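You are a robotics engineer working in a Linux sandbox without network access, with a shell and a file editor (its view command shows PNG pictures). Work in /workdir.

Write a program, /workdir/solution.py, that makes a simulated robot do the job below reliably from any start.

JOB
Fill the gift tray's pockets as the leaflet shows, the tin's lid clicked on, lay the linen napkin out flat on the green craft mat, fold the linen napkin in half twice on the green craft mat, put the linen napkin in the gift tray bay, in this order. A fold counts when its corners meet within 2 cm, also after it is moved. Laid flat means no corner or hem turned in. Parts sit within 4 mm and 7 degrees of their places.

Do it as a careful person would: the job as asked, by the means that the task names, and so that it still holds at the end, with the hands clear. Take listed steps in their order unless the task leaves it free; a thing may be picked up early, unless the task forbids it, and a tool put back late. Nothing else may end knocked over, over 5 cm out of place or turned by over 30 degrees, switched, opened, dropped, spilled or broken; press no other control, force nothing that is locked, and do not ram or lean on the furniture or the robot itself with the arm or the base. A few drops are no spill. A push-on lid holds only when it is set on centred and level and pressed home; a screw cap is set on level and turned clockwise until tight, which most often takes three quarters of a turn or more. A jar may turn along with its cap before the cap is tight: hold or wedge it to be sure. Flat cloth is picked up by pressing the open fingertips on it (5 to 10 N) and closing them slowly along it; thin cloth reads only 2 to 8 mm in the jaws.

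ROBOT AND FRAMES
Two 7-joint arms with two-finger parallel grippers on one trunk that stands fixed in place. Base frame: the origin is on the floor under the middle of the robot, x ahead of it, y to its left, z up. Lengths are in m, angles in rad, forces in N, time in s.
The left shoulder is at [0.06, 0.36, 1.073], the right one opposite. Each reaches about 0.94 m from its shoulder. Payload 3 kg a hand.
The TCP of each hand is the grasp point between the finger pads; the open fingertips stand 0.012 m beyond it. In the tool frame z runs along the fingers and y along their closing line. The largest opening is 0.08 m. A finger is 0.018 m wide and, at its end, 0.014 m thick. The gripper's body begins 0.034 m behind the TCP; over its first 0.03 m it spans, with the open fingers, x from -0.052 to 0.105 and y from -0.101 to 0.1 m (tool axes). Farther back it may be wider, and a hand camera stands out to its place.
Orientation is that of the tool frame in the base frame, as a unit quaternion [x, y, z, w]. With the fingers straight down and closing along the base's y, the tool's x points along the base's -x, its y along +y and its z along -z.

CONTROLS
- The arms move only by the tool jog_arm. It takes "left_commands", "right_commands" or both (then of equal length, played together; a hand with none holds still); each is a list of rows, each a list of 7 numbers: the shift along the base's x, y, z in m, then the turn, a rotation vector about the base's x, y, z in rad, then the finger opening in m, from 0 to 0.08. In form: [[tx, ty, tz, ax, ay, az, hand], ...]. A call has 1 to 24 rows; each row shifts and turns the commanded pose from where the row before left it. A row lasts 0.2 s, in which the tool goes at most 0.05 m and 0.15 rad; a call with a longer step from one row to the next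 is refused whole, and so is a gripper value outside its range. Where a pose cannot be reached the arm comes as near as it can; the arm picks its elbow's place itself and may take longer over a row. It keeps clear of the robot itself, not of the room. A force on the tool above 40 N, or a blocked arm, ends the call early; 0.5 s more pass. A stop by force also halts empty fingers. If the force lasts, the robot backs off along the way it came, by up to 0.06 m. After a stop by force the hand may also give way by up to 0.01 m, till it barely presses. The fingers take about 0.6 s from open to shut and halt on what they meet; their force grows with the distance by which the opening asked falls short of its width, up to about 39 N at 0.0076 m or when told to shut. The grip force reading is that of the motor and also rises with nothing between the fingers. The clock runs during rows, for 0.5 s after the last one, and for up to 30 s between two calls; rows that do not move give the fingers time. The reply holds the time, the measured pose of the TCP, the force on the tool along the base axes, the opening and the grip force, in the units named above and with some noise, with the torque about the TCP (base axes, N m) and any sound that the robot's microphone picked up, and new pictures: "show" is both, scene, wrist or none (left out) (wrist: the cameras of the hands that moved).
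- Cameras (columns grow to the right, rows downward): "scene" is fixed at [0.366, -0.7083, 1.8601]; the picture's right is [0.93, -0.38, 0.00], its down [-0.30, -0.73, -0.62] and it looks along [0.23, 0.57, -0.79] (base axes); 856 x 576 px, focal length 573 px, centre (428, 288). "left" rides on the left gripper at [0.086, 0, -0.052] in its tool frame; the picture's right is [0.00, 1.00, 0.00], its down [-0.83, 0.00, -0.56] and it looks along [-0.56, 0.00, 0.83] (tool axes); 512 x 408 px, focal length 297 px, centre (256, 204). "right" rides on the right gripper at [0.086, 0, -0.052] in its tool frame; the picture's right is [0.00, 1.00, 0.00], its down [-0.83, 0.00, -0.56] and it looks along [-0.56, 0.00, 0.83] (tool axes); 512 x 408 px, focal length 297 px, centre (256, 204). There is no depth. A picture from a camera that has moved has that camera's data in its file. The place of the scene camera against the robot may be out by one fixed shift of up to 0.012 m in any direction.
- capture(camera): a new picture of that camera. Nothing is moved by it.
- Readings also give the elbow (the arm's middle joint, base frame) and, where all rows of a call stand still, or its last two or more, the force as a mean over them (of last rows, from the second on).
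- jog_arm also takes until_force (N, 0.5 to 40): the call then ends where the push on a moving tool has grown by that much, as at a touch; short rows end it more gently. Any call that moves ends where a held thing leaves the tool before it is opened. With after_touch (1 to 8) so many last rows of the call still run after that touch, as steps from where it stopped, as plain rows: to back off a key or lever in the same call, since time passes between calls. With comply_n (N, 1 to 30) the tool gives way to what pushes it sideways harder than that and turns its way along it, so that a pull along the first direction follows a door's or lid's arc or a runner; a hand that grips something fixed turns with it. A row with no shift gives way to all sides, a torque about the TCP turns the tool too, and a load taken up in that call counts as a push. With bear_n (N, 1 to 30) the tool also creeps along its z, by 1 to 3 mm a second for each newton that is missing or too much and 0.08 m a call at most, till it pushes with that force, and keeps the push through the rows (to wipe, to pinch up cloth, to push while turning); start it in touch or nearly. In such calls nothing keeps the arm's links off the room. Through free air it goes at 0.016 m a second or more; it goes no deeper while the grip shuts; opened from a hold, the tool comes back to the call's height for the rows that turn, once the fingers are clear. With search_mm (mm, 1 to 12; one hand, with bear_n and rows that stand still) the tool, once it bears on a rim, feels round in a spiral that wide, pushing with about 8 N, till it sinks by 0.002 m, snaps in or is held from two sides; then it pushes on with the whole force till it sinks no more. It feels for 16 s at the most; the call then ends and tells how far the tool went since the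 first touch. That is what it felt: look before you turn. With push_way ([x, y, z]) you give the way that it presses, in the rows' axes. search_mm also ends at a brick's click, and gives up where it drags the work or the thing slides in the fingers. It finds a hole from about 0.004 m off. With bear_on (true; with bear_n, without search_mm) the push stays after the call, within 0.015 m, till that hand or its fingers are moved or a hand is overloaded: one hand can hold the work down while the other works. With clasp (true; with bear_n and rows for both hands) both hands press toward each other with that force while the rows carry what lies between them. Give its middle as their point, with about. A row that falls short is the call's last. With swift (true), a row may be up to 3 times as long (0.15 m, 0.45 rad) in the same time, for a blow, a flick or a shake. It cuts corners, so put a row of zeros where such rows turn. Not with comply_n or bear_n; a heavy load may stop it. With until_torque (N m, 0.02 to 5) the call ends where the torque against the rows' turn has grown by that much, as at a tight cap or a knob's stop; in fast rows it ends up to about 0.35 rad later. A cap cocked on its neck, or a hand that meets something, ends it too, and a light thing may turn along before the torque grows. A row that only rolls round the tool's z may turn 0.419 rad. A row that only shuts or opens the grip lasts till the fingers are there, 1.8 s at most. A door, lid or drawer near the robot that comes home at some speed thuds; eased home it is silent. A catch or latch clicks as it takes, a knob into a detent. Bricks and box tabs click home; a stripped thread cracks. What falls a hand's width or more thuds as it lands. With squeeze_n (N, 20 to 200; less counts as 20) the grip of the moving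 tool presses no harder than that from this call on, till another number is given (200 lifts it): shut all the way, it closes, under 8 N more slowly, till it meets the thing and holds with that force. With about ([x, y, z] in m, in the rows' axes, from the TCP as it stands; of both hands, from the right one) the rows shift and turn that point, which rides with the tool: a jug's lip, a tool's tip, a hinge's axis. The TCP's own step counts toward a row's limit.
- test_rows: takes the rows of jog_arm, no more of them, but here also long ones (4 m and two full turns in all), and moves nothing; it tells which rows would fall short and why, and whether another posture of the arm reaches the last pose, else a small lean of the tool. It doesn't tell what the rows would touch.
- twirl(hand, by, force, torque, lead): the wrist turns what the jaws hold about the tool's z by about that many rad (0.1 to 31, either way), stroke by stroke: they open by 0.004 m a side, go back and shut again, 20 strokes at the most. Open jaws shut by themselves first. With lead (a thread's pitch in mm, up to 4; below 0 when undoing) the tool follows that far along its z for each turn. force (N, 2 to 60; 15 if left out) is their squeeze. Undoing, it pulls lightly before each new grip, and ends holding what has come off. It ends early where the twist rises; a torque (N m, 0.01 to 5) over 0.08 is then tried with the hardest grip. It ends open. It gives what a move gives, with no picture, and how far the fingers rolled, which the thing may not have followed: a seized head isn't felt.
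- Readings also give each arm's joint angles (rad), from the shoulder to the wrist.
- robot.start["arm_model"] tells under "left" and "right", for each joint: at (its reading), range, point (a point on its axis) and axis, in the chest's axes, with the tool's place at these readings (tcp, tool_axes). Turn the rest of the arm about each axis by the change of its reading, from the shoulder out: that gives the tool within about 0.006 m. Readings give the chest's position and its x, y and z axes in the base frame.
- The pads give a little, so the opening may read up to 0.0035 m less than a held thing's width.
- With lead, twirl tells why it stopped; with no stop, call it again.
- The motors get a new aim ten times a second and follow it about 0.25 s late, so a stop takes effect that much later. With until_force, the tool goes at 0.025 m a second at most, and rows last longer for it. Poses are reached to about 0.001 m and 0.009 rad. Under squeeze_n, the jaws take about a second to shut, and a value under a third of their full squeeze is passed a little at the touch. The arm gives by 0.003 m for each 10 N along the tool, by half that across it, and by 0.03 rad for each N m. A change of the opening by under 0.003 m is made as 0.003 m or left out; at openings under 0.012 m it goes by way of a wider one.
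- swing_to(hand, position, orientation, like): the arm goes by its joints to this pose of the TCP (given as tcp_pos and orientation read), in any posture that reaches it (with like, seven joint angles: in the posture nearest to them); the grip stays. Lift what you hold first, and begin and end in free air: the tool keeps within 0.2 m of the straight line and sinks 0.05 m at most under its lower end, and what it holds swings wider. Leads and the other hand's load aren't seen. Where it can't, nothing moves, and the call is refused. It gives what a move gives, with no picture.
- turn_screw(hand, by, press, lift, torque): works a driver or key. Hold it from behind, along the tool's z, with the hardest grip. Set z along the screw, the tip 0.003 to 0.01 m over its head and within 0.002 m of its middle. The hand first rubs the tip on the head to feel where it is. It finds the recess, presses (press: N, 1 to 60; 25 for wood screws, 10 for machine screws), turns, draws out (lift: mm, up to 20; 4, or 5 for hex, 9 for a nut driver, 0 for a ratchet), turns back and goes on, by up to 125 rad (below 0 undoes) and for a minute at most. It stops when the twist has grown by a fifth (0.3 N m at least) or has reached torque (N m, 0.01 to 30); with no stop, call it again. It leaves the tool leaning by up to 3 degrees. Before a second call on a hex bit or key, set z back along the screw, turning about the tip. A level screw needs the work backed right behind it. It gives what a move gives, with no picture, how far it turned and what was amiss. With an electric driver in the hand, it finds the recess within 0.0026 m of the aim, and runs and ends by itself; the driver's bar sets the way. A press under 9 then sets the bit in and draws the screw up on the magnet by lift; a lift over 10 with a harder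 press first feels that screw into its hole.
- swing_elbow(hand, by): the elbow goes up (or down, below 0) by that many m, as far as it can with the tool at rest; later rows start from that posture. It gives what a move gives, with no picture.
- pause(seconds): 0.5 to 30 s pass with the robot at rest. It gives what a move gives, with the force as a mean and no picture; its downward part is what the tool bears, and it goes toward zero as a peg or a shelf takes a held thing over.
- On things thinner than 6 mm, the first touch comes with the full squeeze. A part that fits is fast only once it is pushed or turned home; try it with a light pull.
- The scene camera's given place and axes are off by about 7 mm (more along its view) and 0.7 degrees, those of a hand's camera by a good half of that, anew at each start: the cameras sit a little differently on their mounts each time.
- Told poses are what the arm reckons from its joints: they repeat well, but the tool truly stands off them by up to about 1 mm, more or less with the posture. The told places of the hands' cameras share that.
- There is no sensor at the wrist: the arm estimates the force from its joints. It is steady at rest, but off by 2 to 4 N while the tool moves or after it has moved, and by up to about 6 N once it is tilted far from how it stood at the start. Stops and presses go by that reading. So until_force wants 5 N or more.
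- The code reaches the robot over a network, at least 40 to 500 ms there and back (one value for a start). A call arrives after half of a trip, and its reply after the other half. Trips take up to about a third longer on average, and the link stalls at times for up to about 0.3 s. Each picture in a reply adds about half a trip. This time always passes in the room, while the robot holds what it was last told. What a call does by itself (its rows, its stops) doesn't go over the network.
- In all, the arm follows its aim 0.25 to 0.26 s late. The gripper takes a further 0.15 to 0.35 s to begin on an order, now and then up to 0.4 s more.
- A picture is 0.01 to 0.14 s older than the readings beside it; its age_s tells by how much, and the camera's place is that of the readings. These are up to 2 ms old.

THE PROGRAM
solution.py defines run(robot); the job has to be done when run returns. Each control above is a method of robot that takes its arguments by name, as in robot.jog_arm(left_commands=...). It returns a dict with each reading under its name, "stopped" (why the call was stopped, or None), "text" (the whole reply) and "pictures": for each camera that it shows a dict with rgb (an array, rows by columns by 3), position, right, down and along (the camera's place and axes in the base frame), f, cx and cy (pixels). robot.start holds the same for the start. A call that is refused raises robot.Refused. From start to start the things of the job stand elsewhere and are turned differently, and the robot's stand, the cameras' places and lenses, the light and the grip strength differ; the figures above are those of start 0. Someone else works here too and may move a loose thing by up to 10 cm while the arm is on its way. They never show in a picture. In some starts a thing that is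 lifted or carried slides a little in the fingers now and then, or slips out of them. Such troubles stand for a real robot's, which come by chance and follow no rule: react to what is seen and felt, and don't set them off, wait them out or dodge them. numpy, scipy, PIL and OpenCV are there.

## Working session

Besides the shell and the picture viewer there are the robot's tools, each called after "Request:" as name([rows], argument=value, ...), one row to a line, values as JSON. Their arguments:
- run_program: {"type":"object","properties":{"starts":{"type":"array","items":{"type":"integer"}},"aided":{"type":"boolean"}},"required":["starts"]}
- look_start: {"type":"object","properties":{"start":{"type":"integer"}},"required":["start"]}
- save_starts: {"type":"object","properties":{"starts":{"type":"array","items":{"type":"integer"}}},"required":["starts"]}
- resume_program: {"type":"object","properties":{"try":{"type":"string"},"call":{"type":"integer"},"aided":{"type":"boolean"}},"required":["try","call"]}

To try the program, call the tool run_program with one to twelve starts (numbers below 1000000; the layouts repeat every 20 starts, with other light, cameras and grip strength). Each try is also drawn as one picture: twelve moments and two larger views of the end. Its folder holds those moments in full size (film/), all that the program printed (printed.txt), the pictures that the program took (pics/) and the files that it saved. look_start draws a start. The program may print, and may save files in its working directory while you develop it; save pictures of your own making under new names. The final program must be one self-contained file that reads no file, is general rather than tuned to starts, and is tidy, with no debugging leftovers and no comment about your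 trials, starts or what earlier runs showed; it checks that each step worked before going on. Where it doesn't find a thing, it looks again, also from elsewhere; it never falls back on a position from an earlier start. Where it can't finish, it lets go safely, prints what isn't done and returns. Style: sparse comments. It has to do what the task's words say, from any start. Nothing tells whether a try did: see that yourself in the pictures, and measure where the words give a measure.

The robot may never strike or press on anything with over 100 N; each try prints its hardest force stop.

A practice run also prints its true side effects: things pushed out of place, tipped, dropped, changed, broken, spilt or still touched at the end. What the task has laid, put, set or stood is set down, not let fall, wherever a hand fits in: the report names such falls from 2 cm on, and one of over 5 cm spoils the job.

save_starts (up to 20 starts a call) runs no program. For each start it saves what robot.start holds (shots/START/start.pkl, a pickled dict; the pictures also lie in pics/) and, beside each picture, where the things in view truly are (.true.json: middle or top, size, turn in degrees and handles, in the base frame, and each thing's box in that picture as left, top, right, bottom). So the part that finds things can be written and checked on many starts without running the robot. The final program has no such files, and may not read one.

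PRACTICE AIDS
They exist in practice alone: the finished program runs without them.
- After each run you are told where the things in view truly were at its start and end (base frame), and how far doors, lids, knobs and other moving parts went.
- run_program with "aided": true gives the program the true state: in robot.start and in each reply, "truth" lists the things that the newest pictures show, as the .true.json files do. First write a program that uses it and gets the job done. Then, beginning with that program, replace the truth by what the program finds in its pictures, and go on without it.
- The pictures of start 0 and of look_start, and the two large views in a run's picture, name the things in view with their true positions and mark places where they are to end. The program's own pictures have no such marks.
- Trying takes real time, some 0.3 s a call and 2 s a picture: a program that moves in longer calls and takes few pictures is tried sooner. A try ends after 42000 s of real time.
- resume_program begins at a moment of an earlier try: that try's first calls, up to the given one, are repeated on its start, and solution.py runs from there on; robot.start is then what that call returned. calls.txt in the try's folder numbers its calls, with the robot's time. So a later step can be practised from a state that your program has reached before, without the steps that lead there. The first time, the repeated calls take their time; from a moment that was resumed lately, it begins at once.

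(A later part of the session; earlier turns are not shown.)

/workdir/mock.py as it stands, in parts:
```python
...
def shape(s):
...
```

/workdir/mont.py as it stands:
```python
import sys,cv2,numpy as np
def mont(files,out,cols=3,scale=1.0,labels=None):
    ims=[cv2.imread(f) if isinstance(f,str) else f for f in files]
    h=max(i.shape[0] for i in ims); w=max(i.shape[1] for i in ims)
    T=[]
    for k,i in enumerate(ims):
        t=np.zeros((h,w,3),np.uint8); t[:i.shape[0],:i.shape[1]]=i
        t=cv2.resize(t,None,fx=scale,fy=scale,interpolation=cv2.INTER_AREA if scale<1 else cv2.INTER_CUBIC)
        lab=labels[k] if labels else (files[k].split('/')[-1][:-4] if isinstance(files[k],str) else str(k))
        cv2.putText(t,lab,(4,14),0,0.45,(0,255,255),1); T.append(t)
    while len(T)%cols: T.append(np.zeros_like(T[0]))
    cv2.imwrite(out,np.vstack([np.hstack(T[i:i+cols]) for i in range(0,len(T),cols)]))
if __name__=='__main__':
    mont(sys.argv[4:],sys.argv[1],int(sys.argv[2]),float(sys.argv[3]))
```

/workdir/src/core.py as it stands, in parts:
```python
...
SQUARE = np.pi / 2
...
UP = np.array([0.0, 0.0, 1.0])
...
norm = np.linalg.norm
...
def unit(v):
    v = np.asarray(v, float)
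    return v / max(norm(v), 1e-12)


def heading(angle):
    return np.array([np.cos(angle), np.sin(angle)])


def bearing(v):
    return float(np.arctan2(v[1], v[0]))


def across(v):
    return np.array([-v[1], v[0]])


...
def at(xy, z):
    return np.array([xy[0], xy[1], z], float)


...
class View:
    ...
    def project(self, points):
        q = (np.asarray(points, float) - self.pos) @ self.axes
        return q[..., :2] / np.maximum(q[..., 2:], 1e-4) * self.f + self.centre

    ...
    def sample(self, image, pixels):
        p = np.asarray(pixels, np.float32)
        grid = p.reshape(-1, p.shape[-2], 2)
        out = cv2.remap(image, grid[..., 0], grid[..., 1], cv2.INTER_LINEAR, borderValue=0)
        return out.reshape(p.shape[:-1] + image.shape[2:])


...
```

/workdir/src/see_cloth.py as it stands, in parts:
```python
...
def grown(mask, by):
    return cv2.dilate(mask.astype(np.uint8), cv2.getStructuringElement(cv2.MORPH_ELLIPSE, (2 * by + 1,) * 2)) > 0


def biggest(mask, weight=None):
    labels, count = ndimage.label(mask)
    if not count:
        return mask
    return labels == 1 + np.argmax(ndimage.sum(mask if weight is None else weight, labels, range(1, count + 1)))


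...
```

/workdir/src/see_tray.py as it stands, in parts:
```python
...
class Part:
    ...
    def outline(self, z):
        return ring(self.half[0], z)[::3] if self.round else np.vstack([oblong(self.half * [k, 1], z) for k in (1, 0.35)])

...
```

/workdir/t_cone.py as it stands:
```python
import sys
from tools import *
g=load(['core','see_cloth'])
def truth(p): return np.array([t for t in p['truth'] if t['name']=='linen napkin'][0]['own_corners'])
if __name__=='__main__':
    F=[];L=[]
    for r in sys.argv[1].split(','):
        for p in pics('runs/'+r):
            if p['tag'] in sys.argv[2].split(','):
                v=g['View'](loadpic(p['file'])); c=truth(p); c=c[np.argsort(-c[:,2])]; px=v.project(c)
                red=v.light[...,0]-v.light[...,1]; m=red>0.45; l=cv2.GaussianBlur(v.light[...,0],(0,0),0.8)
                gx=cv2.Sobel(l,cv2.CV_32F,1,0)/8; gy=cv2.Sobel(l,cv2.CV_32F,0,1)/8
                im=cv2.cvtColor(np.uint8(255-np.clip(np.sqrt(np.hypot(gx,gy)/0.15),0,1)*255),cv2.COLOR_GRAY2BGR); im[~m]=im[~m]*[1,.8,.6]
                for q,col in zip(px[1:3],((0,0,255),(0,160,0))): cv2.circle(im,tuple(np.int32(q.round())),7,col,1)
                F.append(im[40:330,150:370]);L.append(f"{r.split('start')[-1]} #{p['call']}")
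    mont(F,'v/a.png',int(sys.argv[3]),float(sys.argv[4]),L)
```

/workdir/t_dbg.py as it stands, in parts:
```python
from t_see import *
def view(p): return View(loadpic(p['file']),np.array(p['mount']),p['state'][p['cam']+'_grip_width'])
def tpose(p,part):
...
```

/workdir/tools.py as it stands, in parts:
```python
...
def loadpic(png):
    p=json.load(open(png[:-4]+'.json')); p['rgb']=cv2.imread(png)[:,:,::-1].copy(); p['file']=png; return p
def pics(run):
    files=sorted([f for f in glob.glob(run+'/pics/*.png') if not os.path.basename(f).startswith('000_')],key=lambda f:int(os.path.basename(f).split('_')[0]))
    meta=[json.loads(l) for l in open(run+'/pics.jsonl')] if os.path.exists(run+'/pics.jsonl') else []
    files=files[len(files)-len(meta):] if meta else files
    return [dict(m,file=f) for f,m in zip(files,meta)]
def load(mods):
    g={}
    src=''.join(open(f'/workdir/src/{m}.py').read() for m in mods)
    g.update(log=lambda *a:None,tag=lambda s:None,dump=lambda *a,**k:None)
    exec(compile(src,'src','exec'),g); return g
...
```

View /workdir/v/a.png

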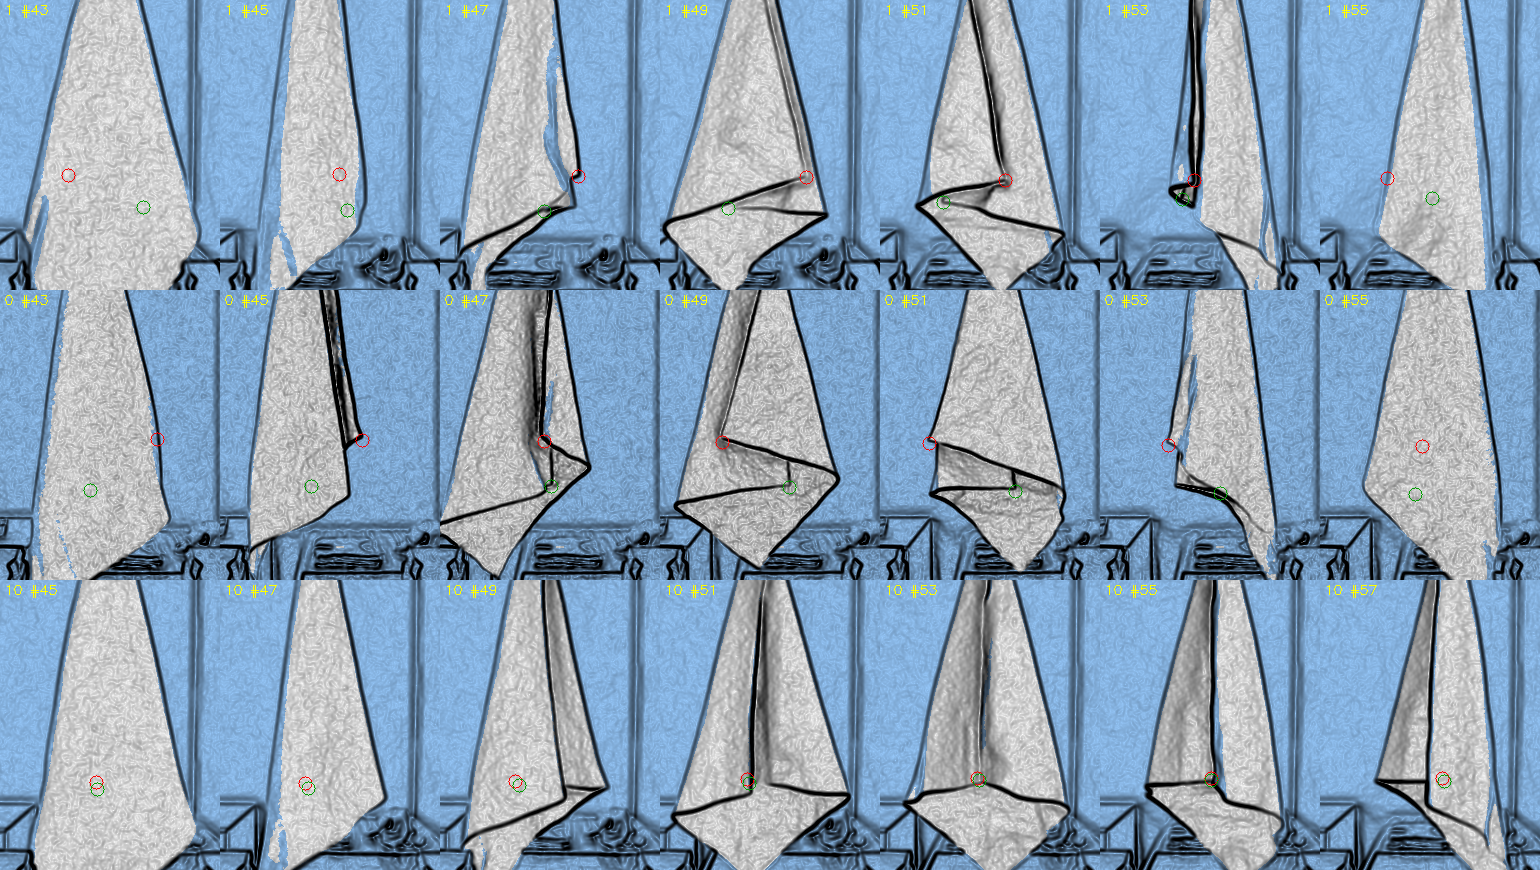

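```bash
cd /workdir; cat > src/see_air.py <<'EOF'


# ---------------------------------------------------------------- seeing the napkin hang

class Screen:
    """A view redrawn on an upright plane that faces the camera; columns run to the right, rows downward."""
    STEP = 0.001

    def __init__(self, view, top, depth):
        self.view, self.top = view, np.asarray(top, float)
        self.way = bearing(self.top - view.pos)
        self.axes = np.array([at(-across(heading(self.way)), 0), -UP])
        self.half = int(0.15 / self.STEP)
        cells = np.stack(np.meshgrid(np.arange(2 * self.half + 1), np.arange(depth / self.STEP)), -1)
        pixels = view.project(self.world(cells))
        self.light, self.clear = view.sample(view.light, pixels), view.sample(view.clear, pixels) > 0.99
        red = cv2.GaussianBlur(self.light[..., 0] - self.light[..., 1], (0, 0), 1)
        red -= min(np.median(view.light[:200, :, 0] - view.light[:200, :, 1]), 0.12)
        sure = biggest(ndimage.binary_opening(self.clear & (red > 0.45), iterations=2))
        self.cloth = biggest(self.clear & (red > 0.27) & grown(sure, 5), sure)

    def world(self, cells):
        return self.top + (np.asarray(cells, float) - [self.half, 0]) * self.STEP @ self.axes

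    def cell(self, point):
        ray, normal = point - self.view.pos, at(heading(self.way), 0)
        point = self.view.pos + ray * ((self.top - self.view.pos) @ normal) / (ray @ normal)
        return self.axes @ (point - self.top) / self.STEP + [self.half, 0]

    def lowest(self):
        """The lowest point of the cloth and the cloth's width 2.5 cm above it, or None."""
        rows, columns = np.nonzero(self.cloth)
        if len(rows) < 400:
            return None
        tip = np.array([columns[rows >= rows.max() - 1].mean(), rows.max()])
        return self.world(tip), self.STEP * np.sum((rows == rows.max() - 25) & (np.abs(columns - tip[0]) < 50))

    @staticmethod
    def line(slope, angle, *marks):
        """For each cell, how surely an edge runs from it in that direction between each two of these distances."""
        way, reach = heading(angle), max(marks)
        step, parts = np.float32(slope @ across(way)), []
        for pair in zip(marks, marks[1:]):
            kernel = np.zeros((2 * reach + 1,) * 2, np.float32)
            cv2.line(kernel, *(np.int32(np.round(reach + way * d)).tolist() for d in pair), 1.0)
            parts.append(np.abs(cv2.filter2D(step, -1, kernel / kernel.sum(), borderType=cv2.BORDER_CONSTANT)))
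        return np.min(parts, 0)

    def flaps(self):
        """Corners from which a hem falls away in front of other cloth: place, direction of that hem, depth in the outline."""
        shade = cv2.GaussianBlur(self.light[..., 0], (0, 0), 0.9)
        body = ndimage.binary_fill_holes(ndimage.binary_closing(self.cloth, iterations=4))
        inside = ndimage.distance_transform_edt(body)
        slope = np.stack(np.gradient(shade)[::-1], -1) * ~grown(~self.clear, 3)[..., None]
        tilts, found = np.radians(np.arange(-8, 63, 5)), []
        for side in (-1, 1):
            angles = SQUARE - side * (SQUARE - tilts)
            ahead = np.array([self.line(slope * (inside > 2)[..., None], a, 3, 8, 13, 18) for a in angles])
            best = ahead.argmax(0)
            behind = np.take_along_axis(np.array([self.line(slope, a + np.pi, 3, 6) for a in angles]), best[None], 0)[0]
            score = cv2.GaussianBlur(np.minimum(ahead.max(0), 0.08) - behind, (0, 0), 1.0)
            for row, column in np.argwhere((score == ndimage.maximum_filter(score, 13)) & (score > 0.015)):
                hem = heading(angles[best[row, column]]) @ self.axes
                found.append((self.world([column, row]), hem, inside[row, column] * self.STEP, score[row, column]))
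        return sorted(found, key=lambda f: -f[0][2])


def crossing(screens, points):
    """The point nearest to the rays through points on the screens, and the worst miss."""
    rays = [(s.view.pos, np.eye(3) - np.outer(*[unit(p - s.view.pos)] * 2)) for s, p in zip(screens, points)]
    point = np.linalg.solve(sum(m for _, m in rays), sum(m @ eye for eye, m in rays))
    return point, max(norm(m @ (point - eye)) for eye, m in rays)
EOF
cat > t_flap.py <<'EOF'
import sys,time
from tools import *
from t_cone import truth
g=load(['core','see_cloth','see_air'])
F=[];L=[]
for r in sys.argv[1].split(','):
    for p in pics('runs/'+r):
        if p['tag'] in sys.argv[2].split(','):
            v=g['View'](loadpic(p['file']),np.array(p['mount']),p['state'][p['cam']+'_grip_width']); c=truth(p); c=c[np.argsort(-c[:,2])]
            t=time.time(); s=g['Screen'](v,c[0]-[0,0,0.19],0.19); fl=s.flaps(); t=time.time()-t
            im=np.uint8(np.clip(np.exp(s.light)*1.3,0,255))[...,::-1].copy()
            for q,col in zip(c[1:3],((255,255,0),(0,200,0))): cv2.circle(im,tuple(np.int32(s.cell(q).round())),7,col,1)
            for pt,hem,ins,sc in fl:
                q=np.int32(s.cell(pt).round()); cv2.line(im,tuple(q),tuple(np.int32(s.cell(pt+hem*0.015).round())),(255,255,255),1); cv2.putText(im,'%d'%(sc*1000),tuple(q+[-8,-4]),0,0.35,(255,0,0),1)
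            F.append(im[:,55:245]);L.append(f"{r.split('start')[-1]} #{p['call']}")
print(t); mont(F,'v/a.png',int(sys.argv[3]),float(sys.argv[4]),L)
EOF
for r in runs/034*; do echo $r $(grep -c '"tag": "B"' $r/pics.jsonl); done; python3 t_flap.py 034_start1,034_start0,034_start10,034_start3,034_start4,034_start6 B 7 1.1
```

```text
runs/034_start0 7
runs/034_start1 7
runs/034_start10 7
runs/034_start11 7
runs/034_start13 0
runs/034_start14 7
runs/034_start3 7
runs/034_start4 7
runs/034_start5 7
runs/034_start6 7
runs/034_start8 0
runs/034_start9 0
0.32096195220947266
```

View /workdir/v/a.png

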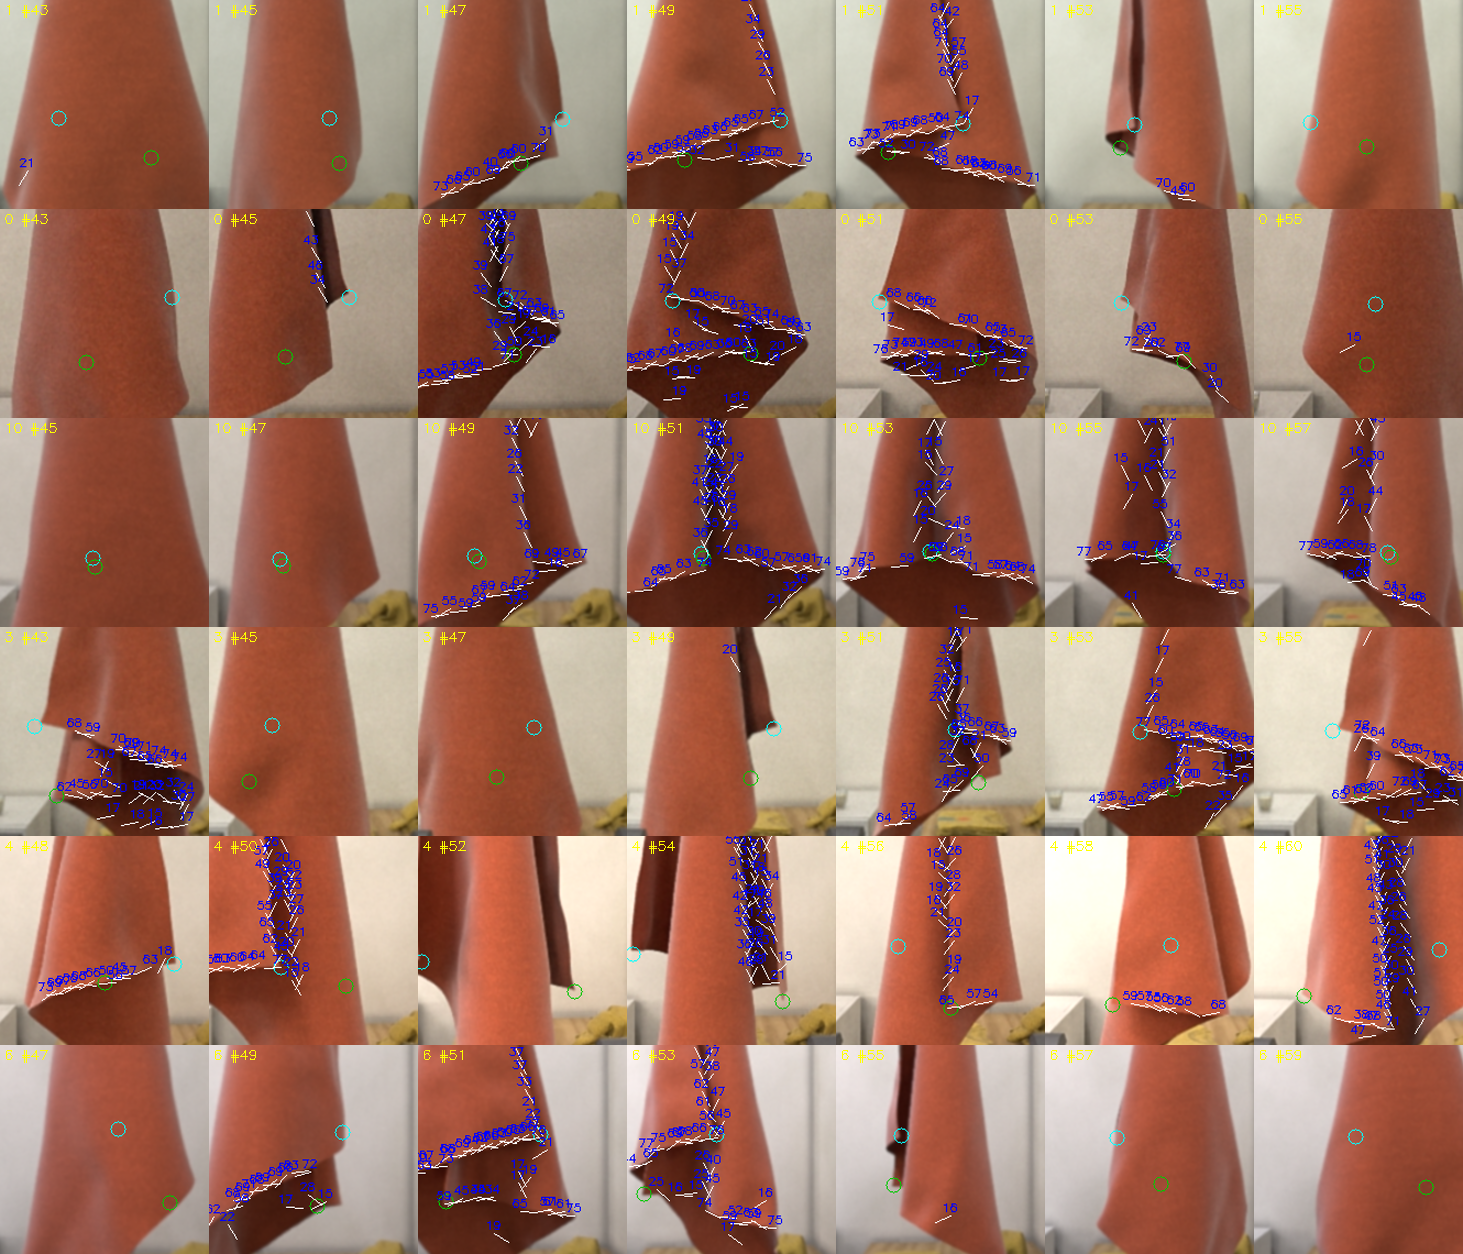

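```bash
cd /workdir; python3 - <<'EOF'
s=open('src/see_air.py').read()
a=s.index('    @staticmethod'); b=s.index('def crossing')
s=s[:a]+'''    def hems(self):
        """The lower edges of the hanging layers, as cells from left to right: they are lit above and shaded or empty below."""
        body = ndimage.binary_fill_holes(ndimage.binary_closing(self.cloth, iterations=3))
        shade = self.light[..., 0]
        rim = ndimage.distance_transform_edt(ndimage.distance_transform_edt(body) < 2.5, return_distances=False, return_indices=True)
        down, right = np.gradient(cv2.GaussianBlur(shade[tuple(rim)] + 0.6 * np.float32(body), (0, 0), 1.1))
        edge = (-down > 0.022) & (-down > 0.75 * np.abs(right)) & (down == ndimage.minimum_filter1d(down, 5, 0)) & ~grown(~self.clear, 3)
        labels, count = ndimage.label(edge | np.roll(edge, 1, 0), np.ones((3, 3)))
        hems = []
        for label in range(1, count + 1):
            rows, columns = np.nonzero(edge & (labels == label))
            if np.ptp(columns) >= 9 and -down[rows, columns].min() > 0.045:
                hems.append(np.array([[c, rows[columns == c].min()] for c in np.unique(columns)], float))
        return hems, ndimage.distance_transform_edt(body) * self.STEP

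    def flaps(self):
        """Corners at which a lower edge begins, the likeliest first: place, direction of the edge, depth in the outline."""
        hems, inside = self.hems()
        found = []
        for hem in hems:
            top = int(np.argmin(ndimage.gaussian_filter1d(hem[:, 1], 2, mode="nearest")))
            runs = [hem, hem[::-1]]
            if min(hem[0, 1], hem[-1, 1]) > hem[top, 1] + 4 and 9 < top < len(hem) - 10:
                runs = [hem[top:], hem[top::-1]]
            for run in runs:
                near = run[norm(run - run[0], axis=1) < 26]
                way = unit([1, np.polyfit(*near[len(near) // 6:].T, 1)[0]]) * np.sign(run[-1, 0] - run[0, 0]) if len(near) > 6 else -UP[1:]
                if way[1] > -0.2:
                    tip = run[0] - way
                    found.append((self.world(tip), way @ self.axes, inside[int(run[0, 1]), int(run[0, 0])]))
        return sorted(found, key=lambda f: -f[0][2] - min(f[2], 0.008))


'''+s[b:]
open('src/see_air.py','w').write(s)
s=open('t_flap.py').read()
s=s.replace("for pt,hem,ins,sc in fl:","for h in s.hems()[0]: im[np.int32(h[:,1]),np.int32(h[:,0])]=(0,255,255)\n            for sc,(pt,hem,ins) in enumerate(fl[:3]):").replace("'%d'%(sc*1000)","'%d'%sc")
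open('t_flap.py','w').write(s)
EOF
python3 t_flap.py 034_start1,034_start0,034_start10,034_start3,034_start4,034_start6 B 7 1.1
```

```text
0.012725353240966797
```

View /workdir/v/a.png

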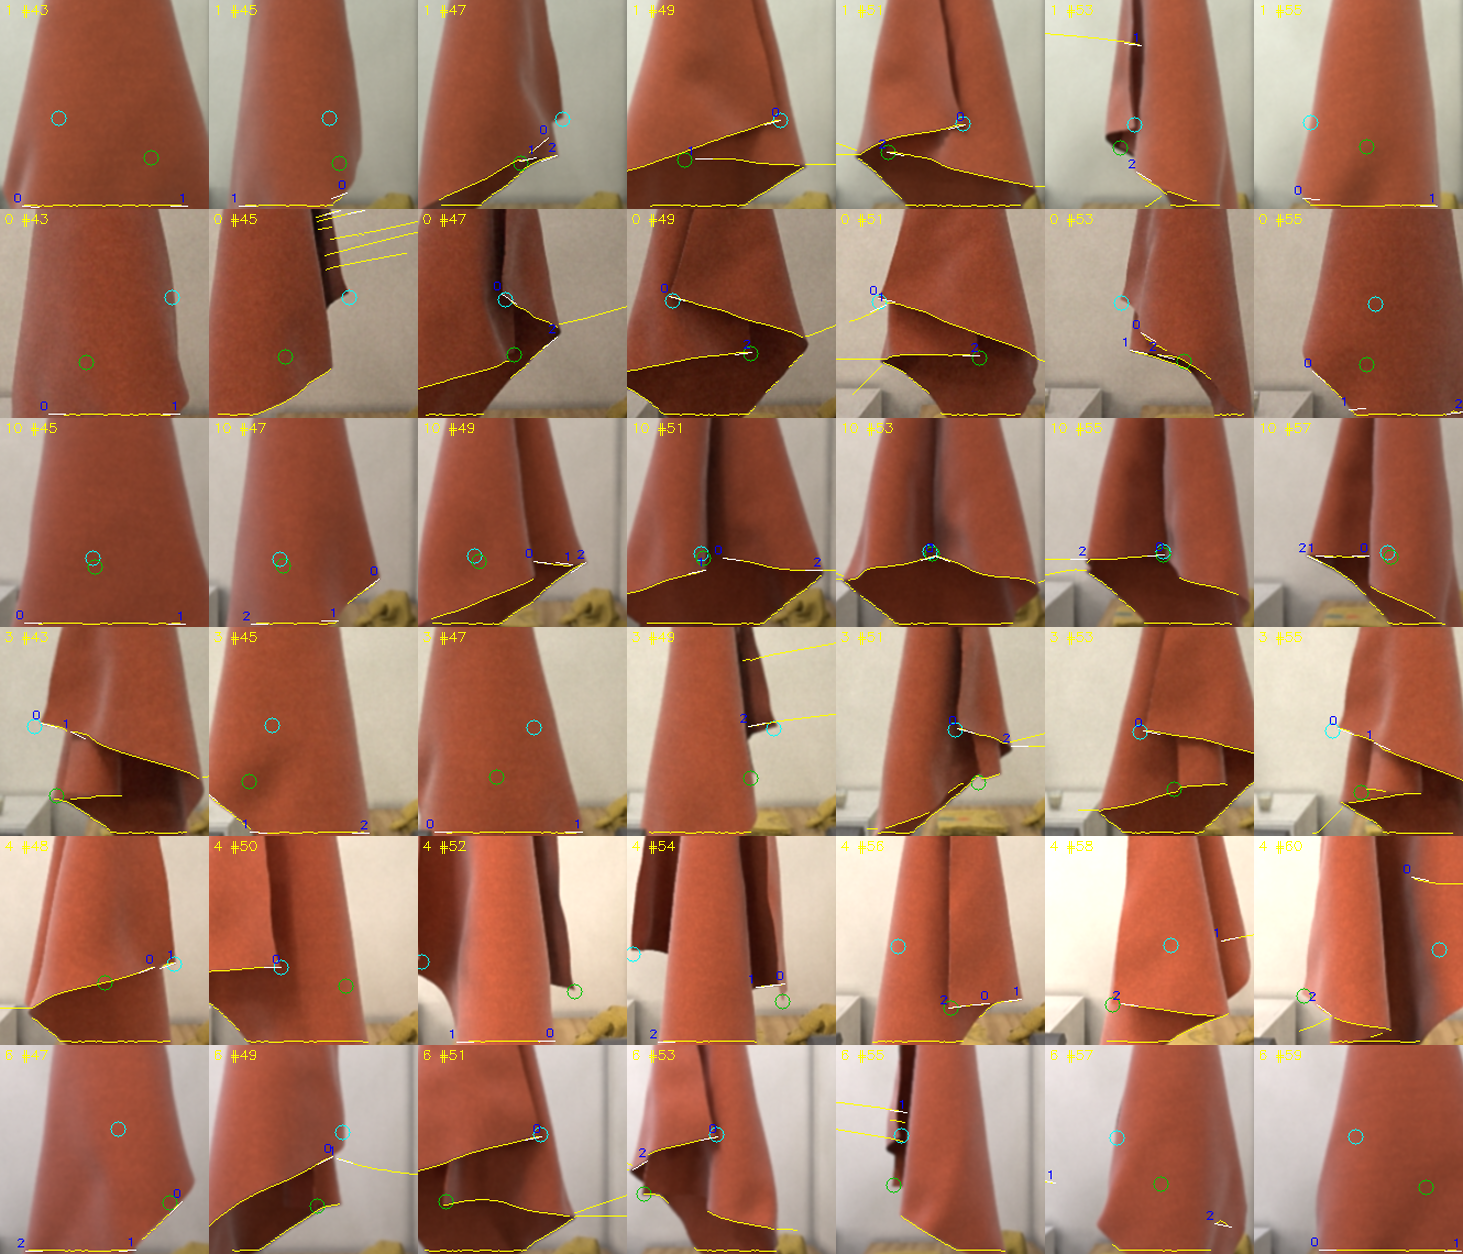

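```bash
cd /workdir; python3 - <<'EOF'
s=open('src/see_air.py').read()
a=s.index('        body = ndimage.binary_fill_holes(ndimage.binary_closing(self.cloth, iterations=3))'); b=s.index('        labels, count = ndimage.label(edge |')
s=s[:a]+'''        body = ndimage.binary_fill_holes(ndimage.binary_closing(np.pad(self.cloth, 4, "edge"), iterations=3)[4:-4, 4:-4])
        inside = ndimage.distance_transform_edt(body)
        down, right = np.where(inside > 2.5, np.gradient(cv2.GaussianBlur(self.light[..., 0], (0, 0), 1.1)),
                               np.gradient(cv2.GaussianBlur(np.float32(body), (0, 0), 1.3) / 2))
        edge = (-down > 0.022) & (-down > 0.75 * np.abs(right)) & (down == ndimage.minimum_filter1d(down, 5, 0)) & ~grown(~self.clear, 3)
'''+s[b:]
s=s.replace("return hems, ndimage.distance_transform_edt(body) * self.STEP","return hems, inside * self.STEP")
s=s.replace("edge | np.roll(edge, 1, 0), np.ones((3, 3))","grown(edge, 1), np.ones((3, 3))")
s=s.replace("(red > 0.27) & grown(sure, 5)","(red > 0.22) & grown(sure, 6)")
open('src/see_air.py','w').write(s)
EOF
cat > t_tip.py <<'EOF'
import sys,time
from tools import *
from t_cone import truth
g=load(['core','see_cloth','see_air'])
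F=[];L=[]
for r in sorted(glob.glob('runs/'+sys.argv[1])):
    P=pics(r)
    for tg in sys.argv[2].split(','):
        for p in [p for p in P if p['tag']==tg][:int(sys.argv[5])]:
            v=g['View'](loadpic(p['file']),np.array(p['mount']),p['state'][p['cam']+'_grip_width']); c=truth(p); c=c[np.argmin(c[:,2])]
            if c[2]<0.9: continue
            s=g['Screen'](v,c+[0,0,0.12],0.19); lo=s.lowest()
            im=np.uint8(np.clip(np.exp(s.light)*1.3,0,255))[...,::-1].copy()
            cv2.drawContours(im,cv2.findContours(np.uint8(s.cloth),0,1)[0],-1,(0,255,255),1)
            cv2.circle(im,tuple(np.int32(s.cell(c).round())),7,(255,255,0),1)
            F.append(im[40:,85:215]);L.append(f"{r.split('start')[-1]}{tg} "+('%d %d w%d'%(*(s.cell(lo[0])-s.cell(c)),lo[1]*1000) if lo else ''))
mont(F,'v/a.png',int(sys.argv[3]),float(sys.argv[4]),L)
EOF
python3 t_tip.py '034*' A,C 12 1.0 2; cp v/a.png v/b.png; python3 t_flap.py 034_start1,034_start0,034_start3,034_start4,034_start14,034_start11,034_start5 B 14 0.58
```

```text
0.00898289680480957
```

View /workdir/v/b.png

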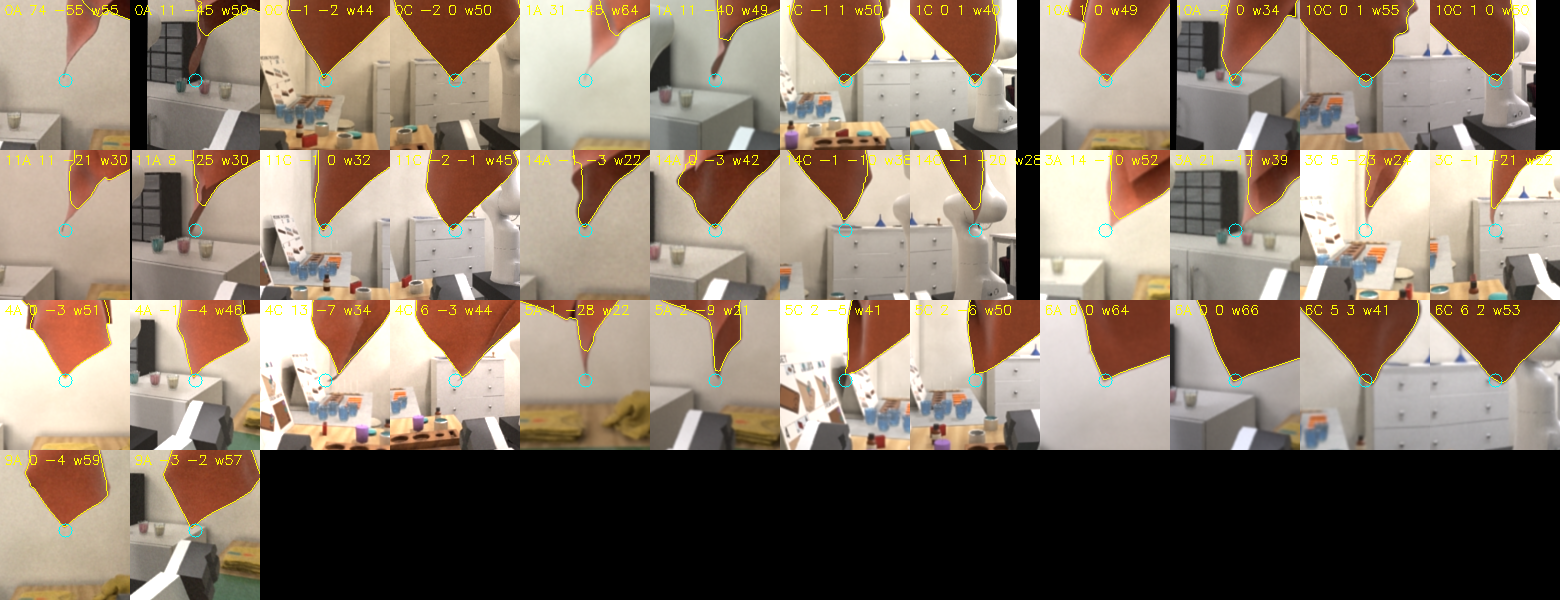

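View /workdir/v/a.png

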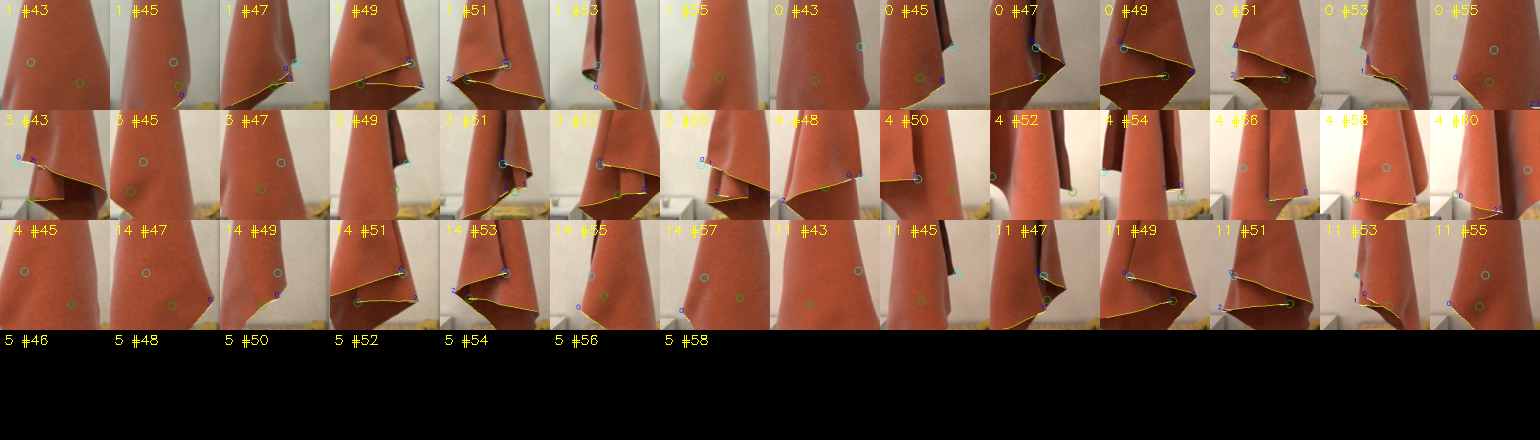

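```bash
cd /workdir; python3 - <<'EOF'
s=open('src/see_air.py').read()
a=s.index('        red = cv2.GaussianBlur(self.light[..., 0] - self'); b=s.index('    def world(')
s=s[:a]+'''        red = cv2.GaussianBlur(np.float32(self.light @ PINK), (0, 0), 1.2) - np.quantile(view.light[:200] @ PINK, 0.35)
        sure = biggest(ndimage.binary_opening(self.clear & (red > 0.33), iterations=2))
        faint = ndimage.binary_opening(red > 0.08) & ~grown(sure, 4)
        self.cloth = biggest(self.clear & grown(sure, 60) & ((red > 0.16) | faint | ((red > 0.08) & (red > 0.45 * ndimage.maximum_filter(red, 5)))), sure)

'''+s[b:]
s=s.replace("class Screen:","PINK = np.array([1.0, -1.5, 0.5])\n\n\nclass Screen:")
open('src/see_air.py','w').write(s)
EOF
python3 t_tip.py '034*' A,C 12 1.0 2; cp v/a.png v/b.png; python3 t_flap.py 034_start1,034_start0,034_start3,034_start4,034_start14,034_start6 B 14 0.58; python3 -c "
import cv2,numpy as np
a,b=cv2.imread('v/a.png'),cv2.imread('v/b.png'); cv2.imwrite('v/a.png',np.vstack([b[:450,:a.shape[1]],a]))"
```

```text
0.026742935180664062
```

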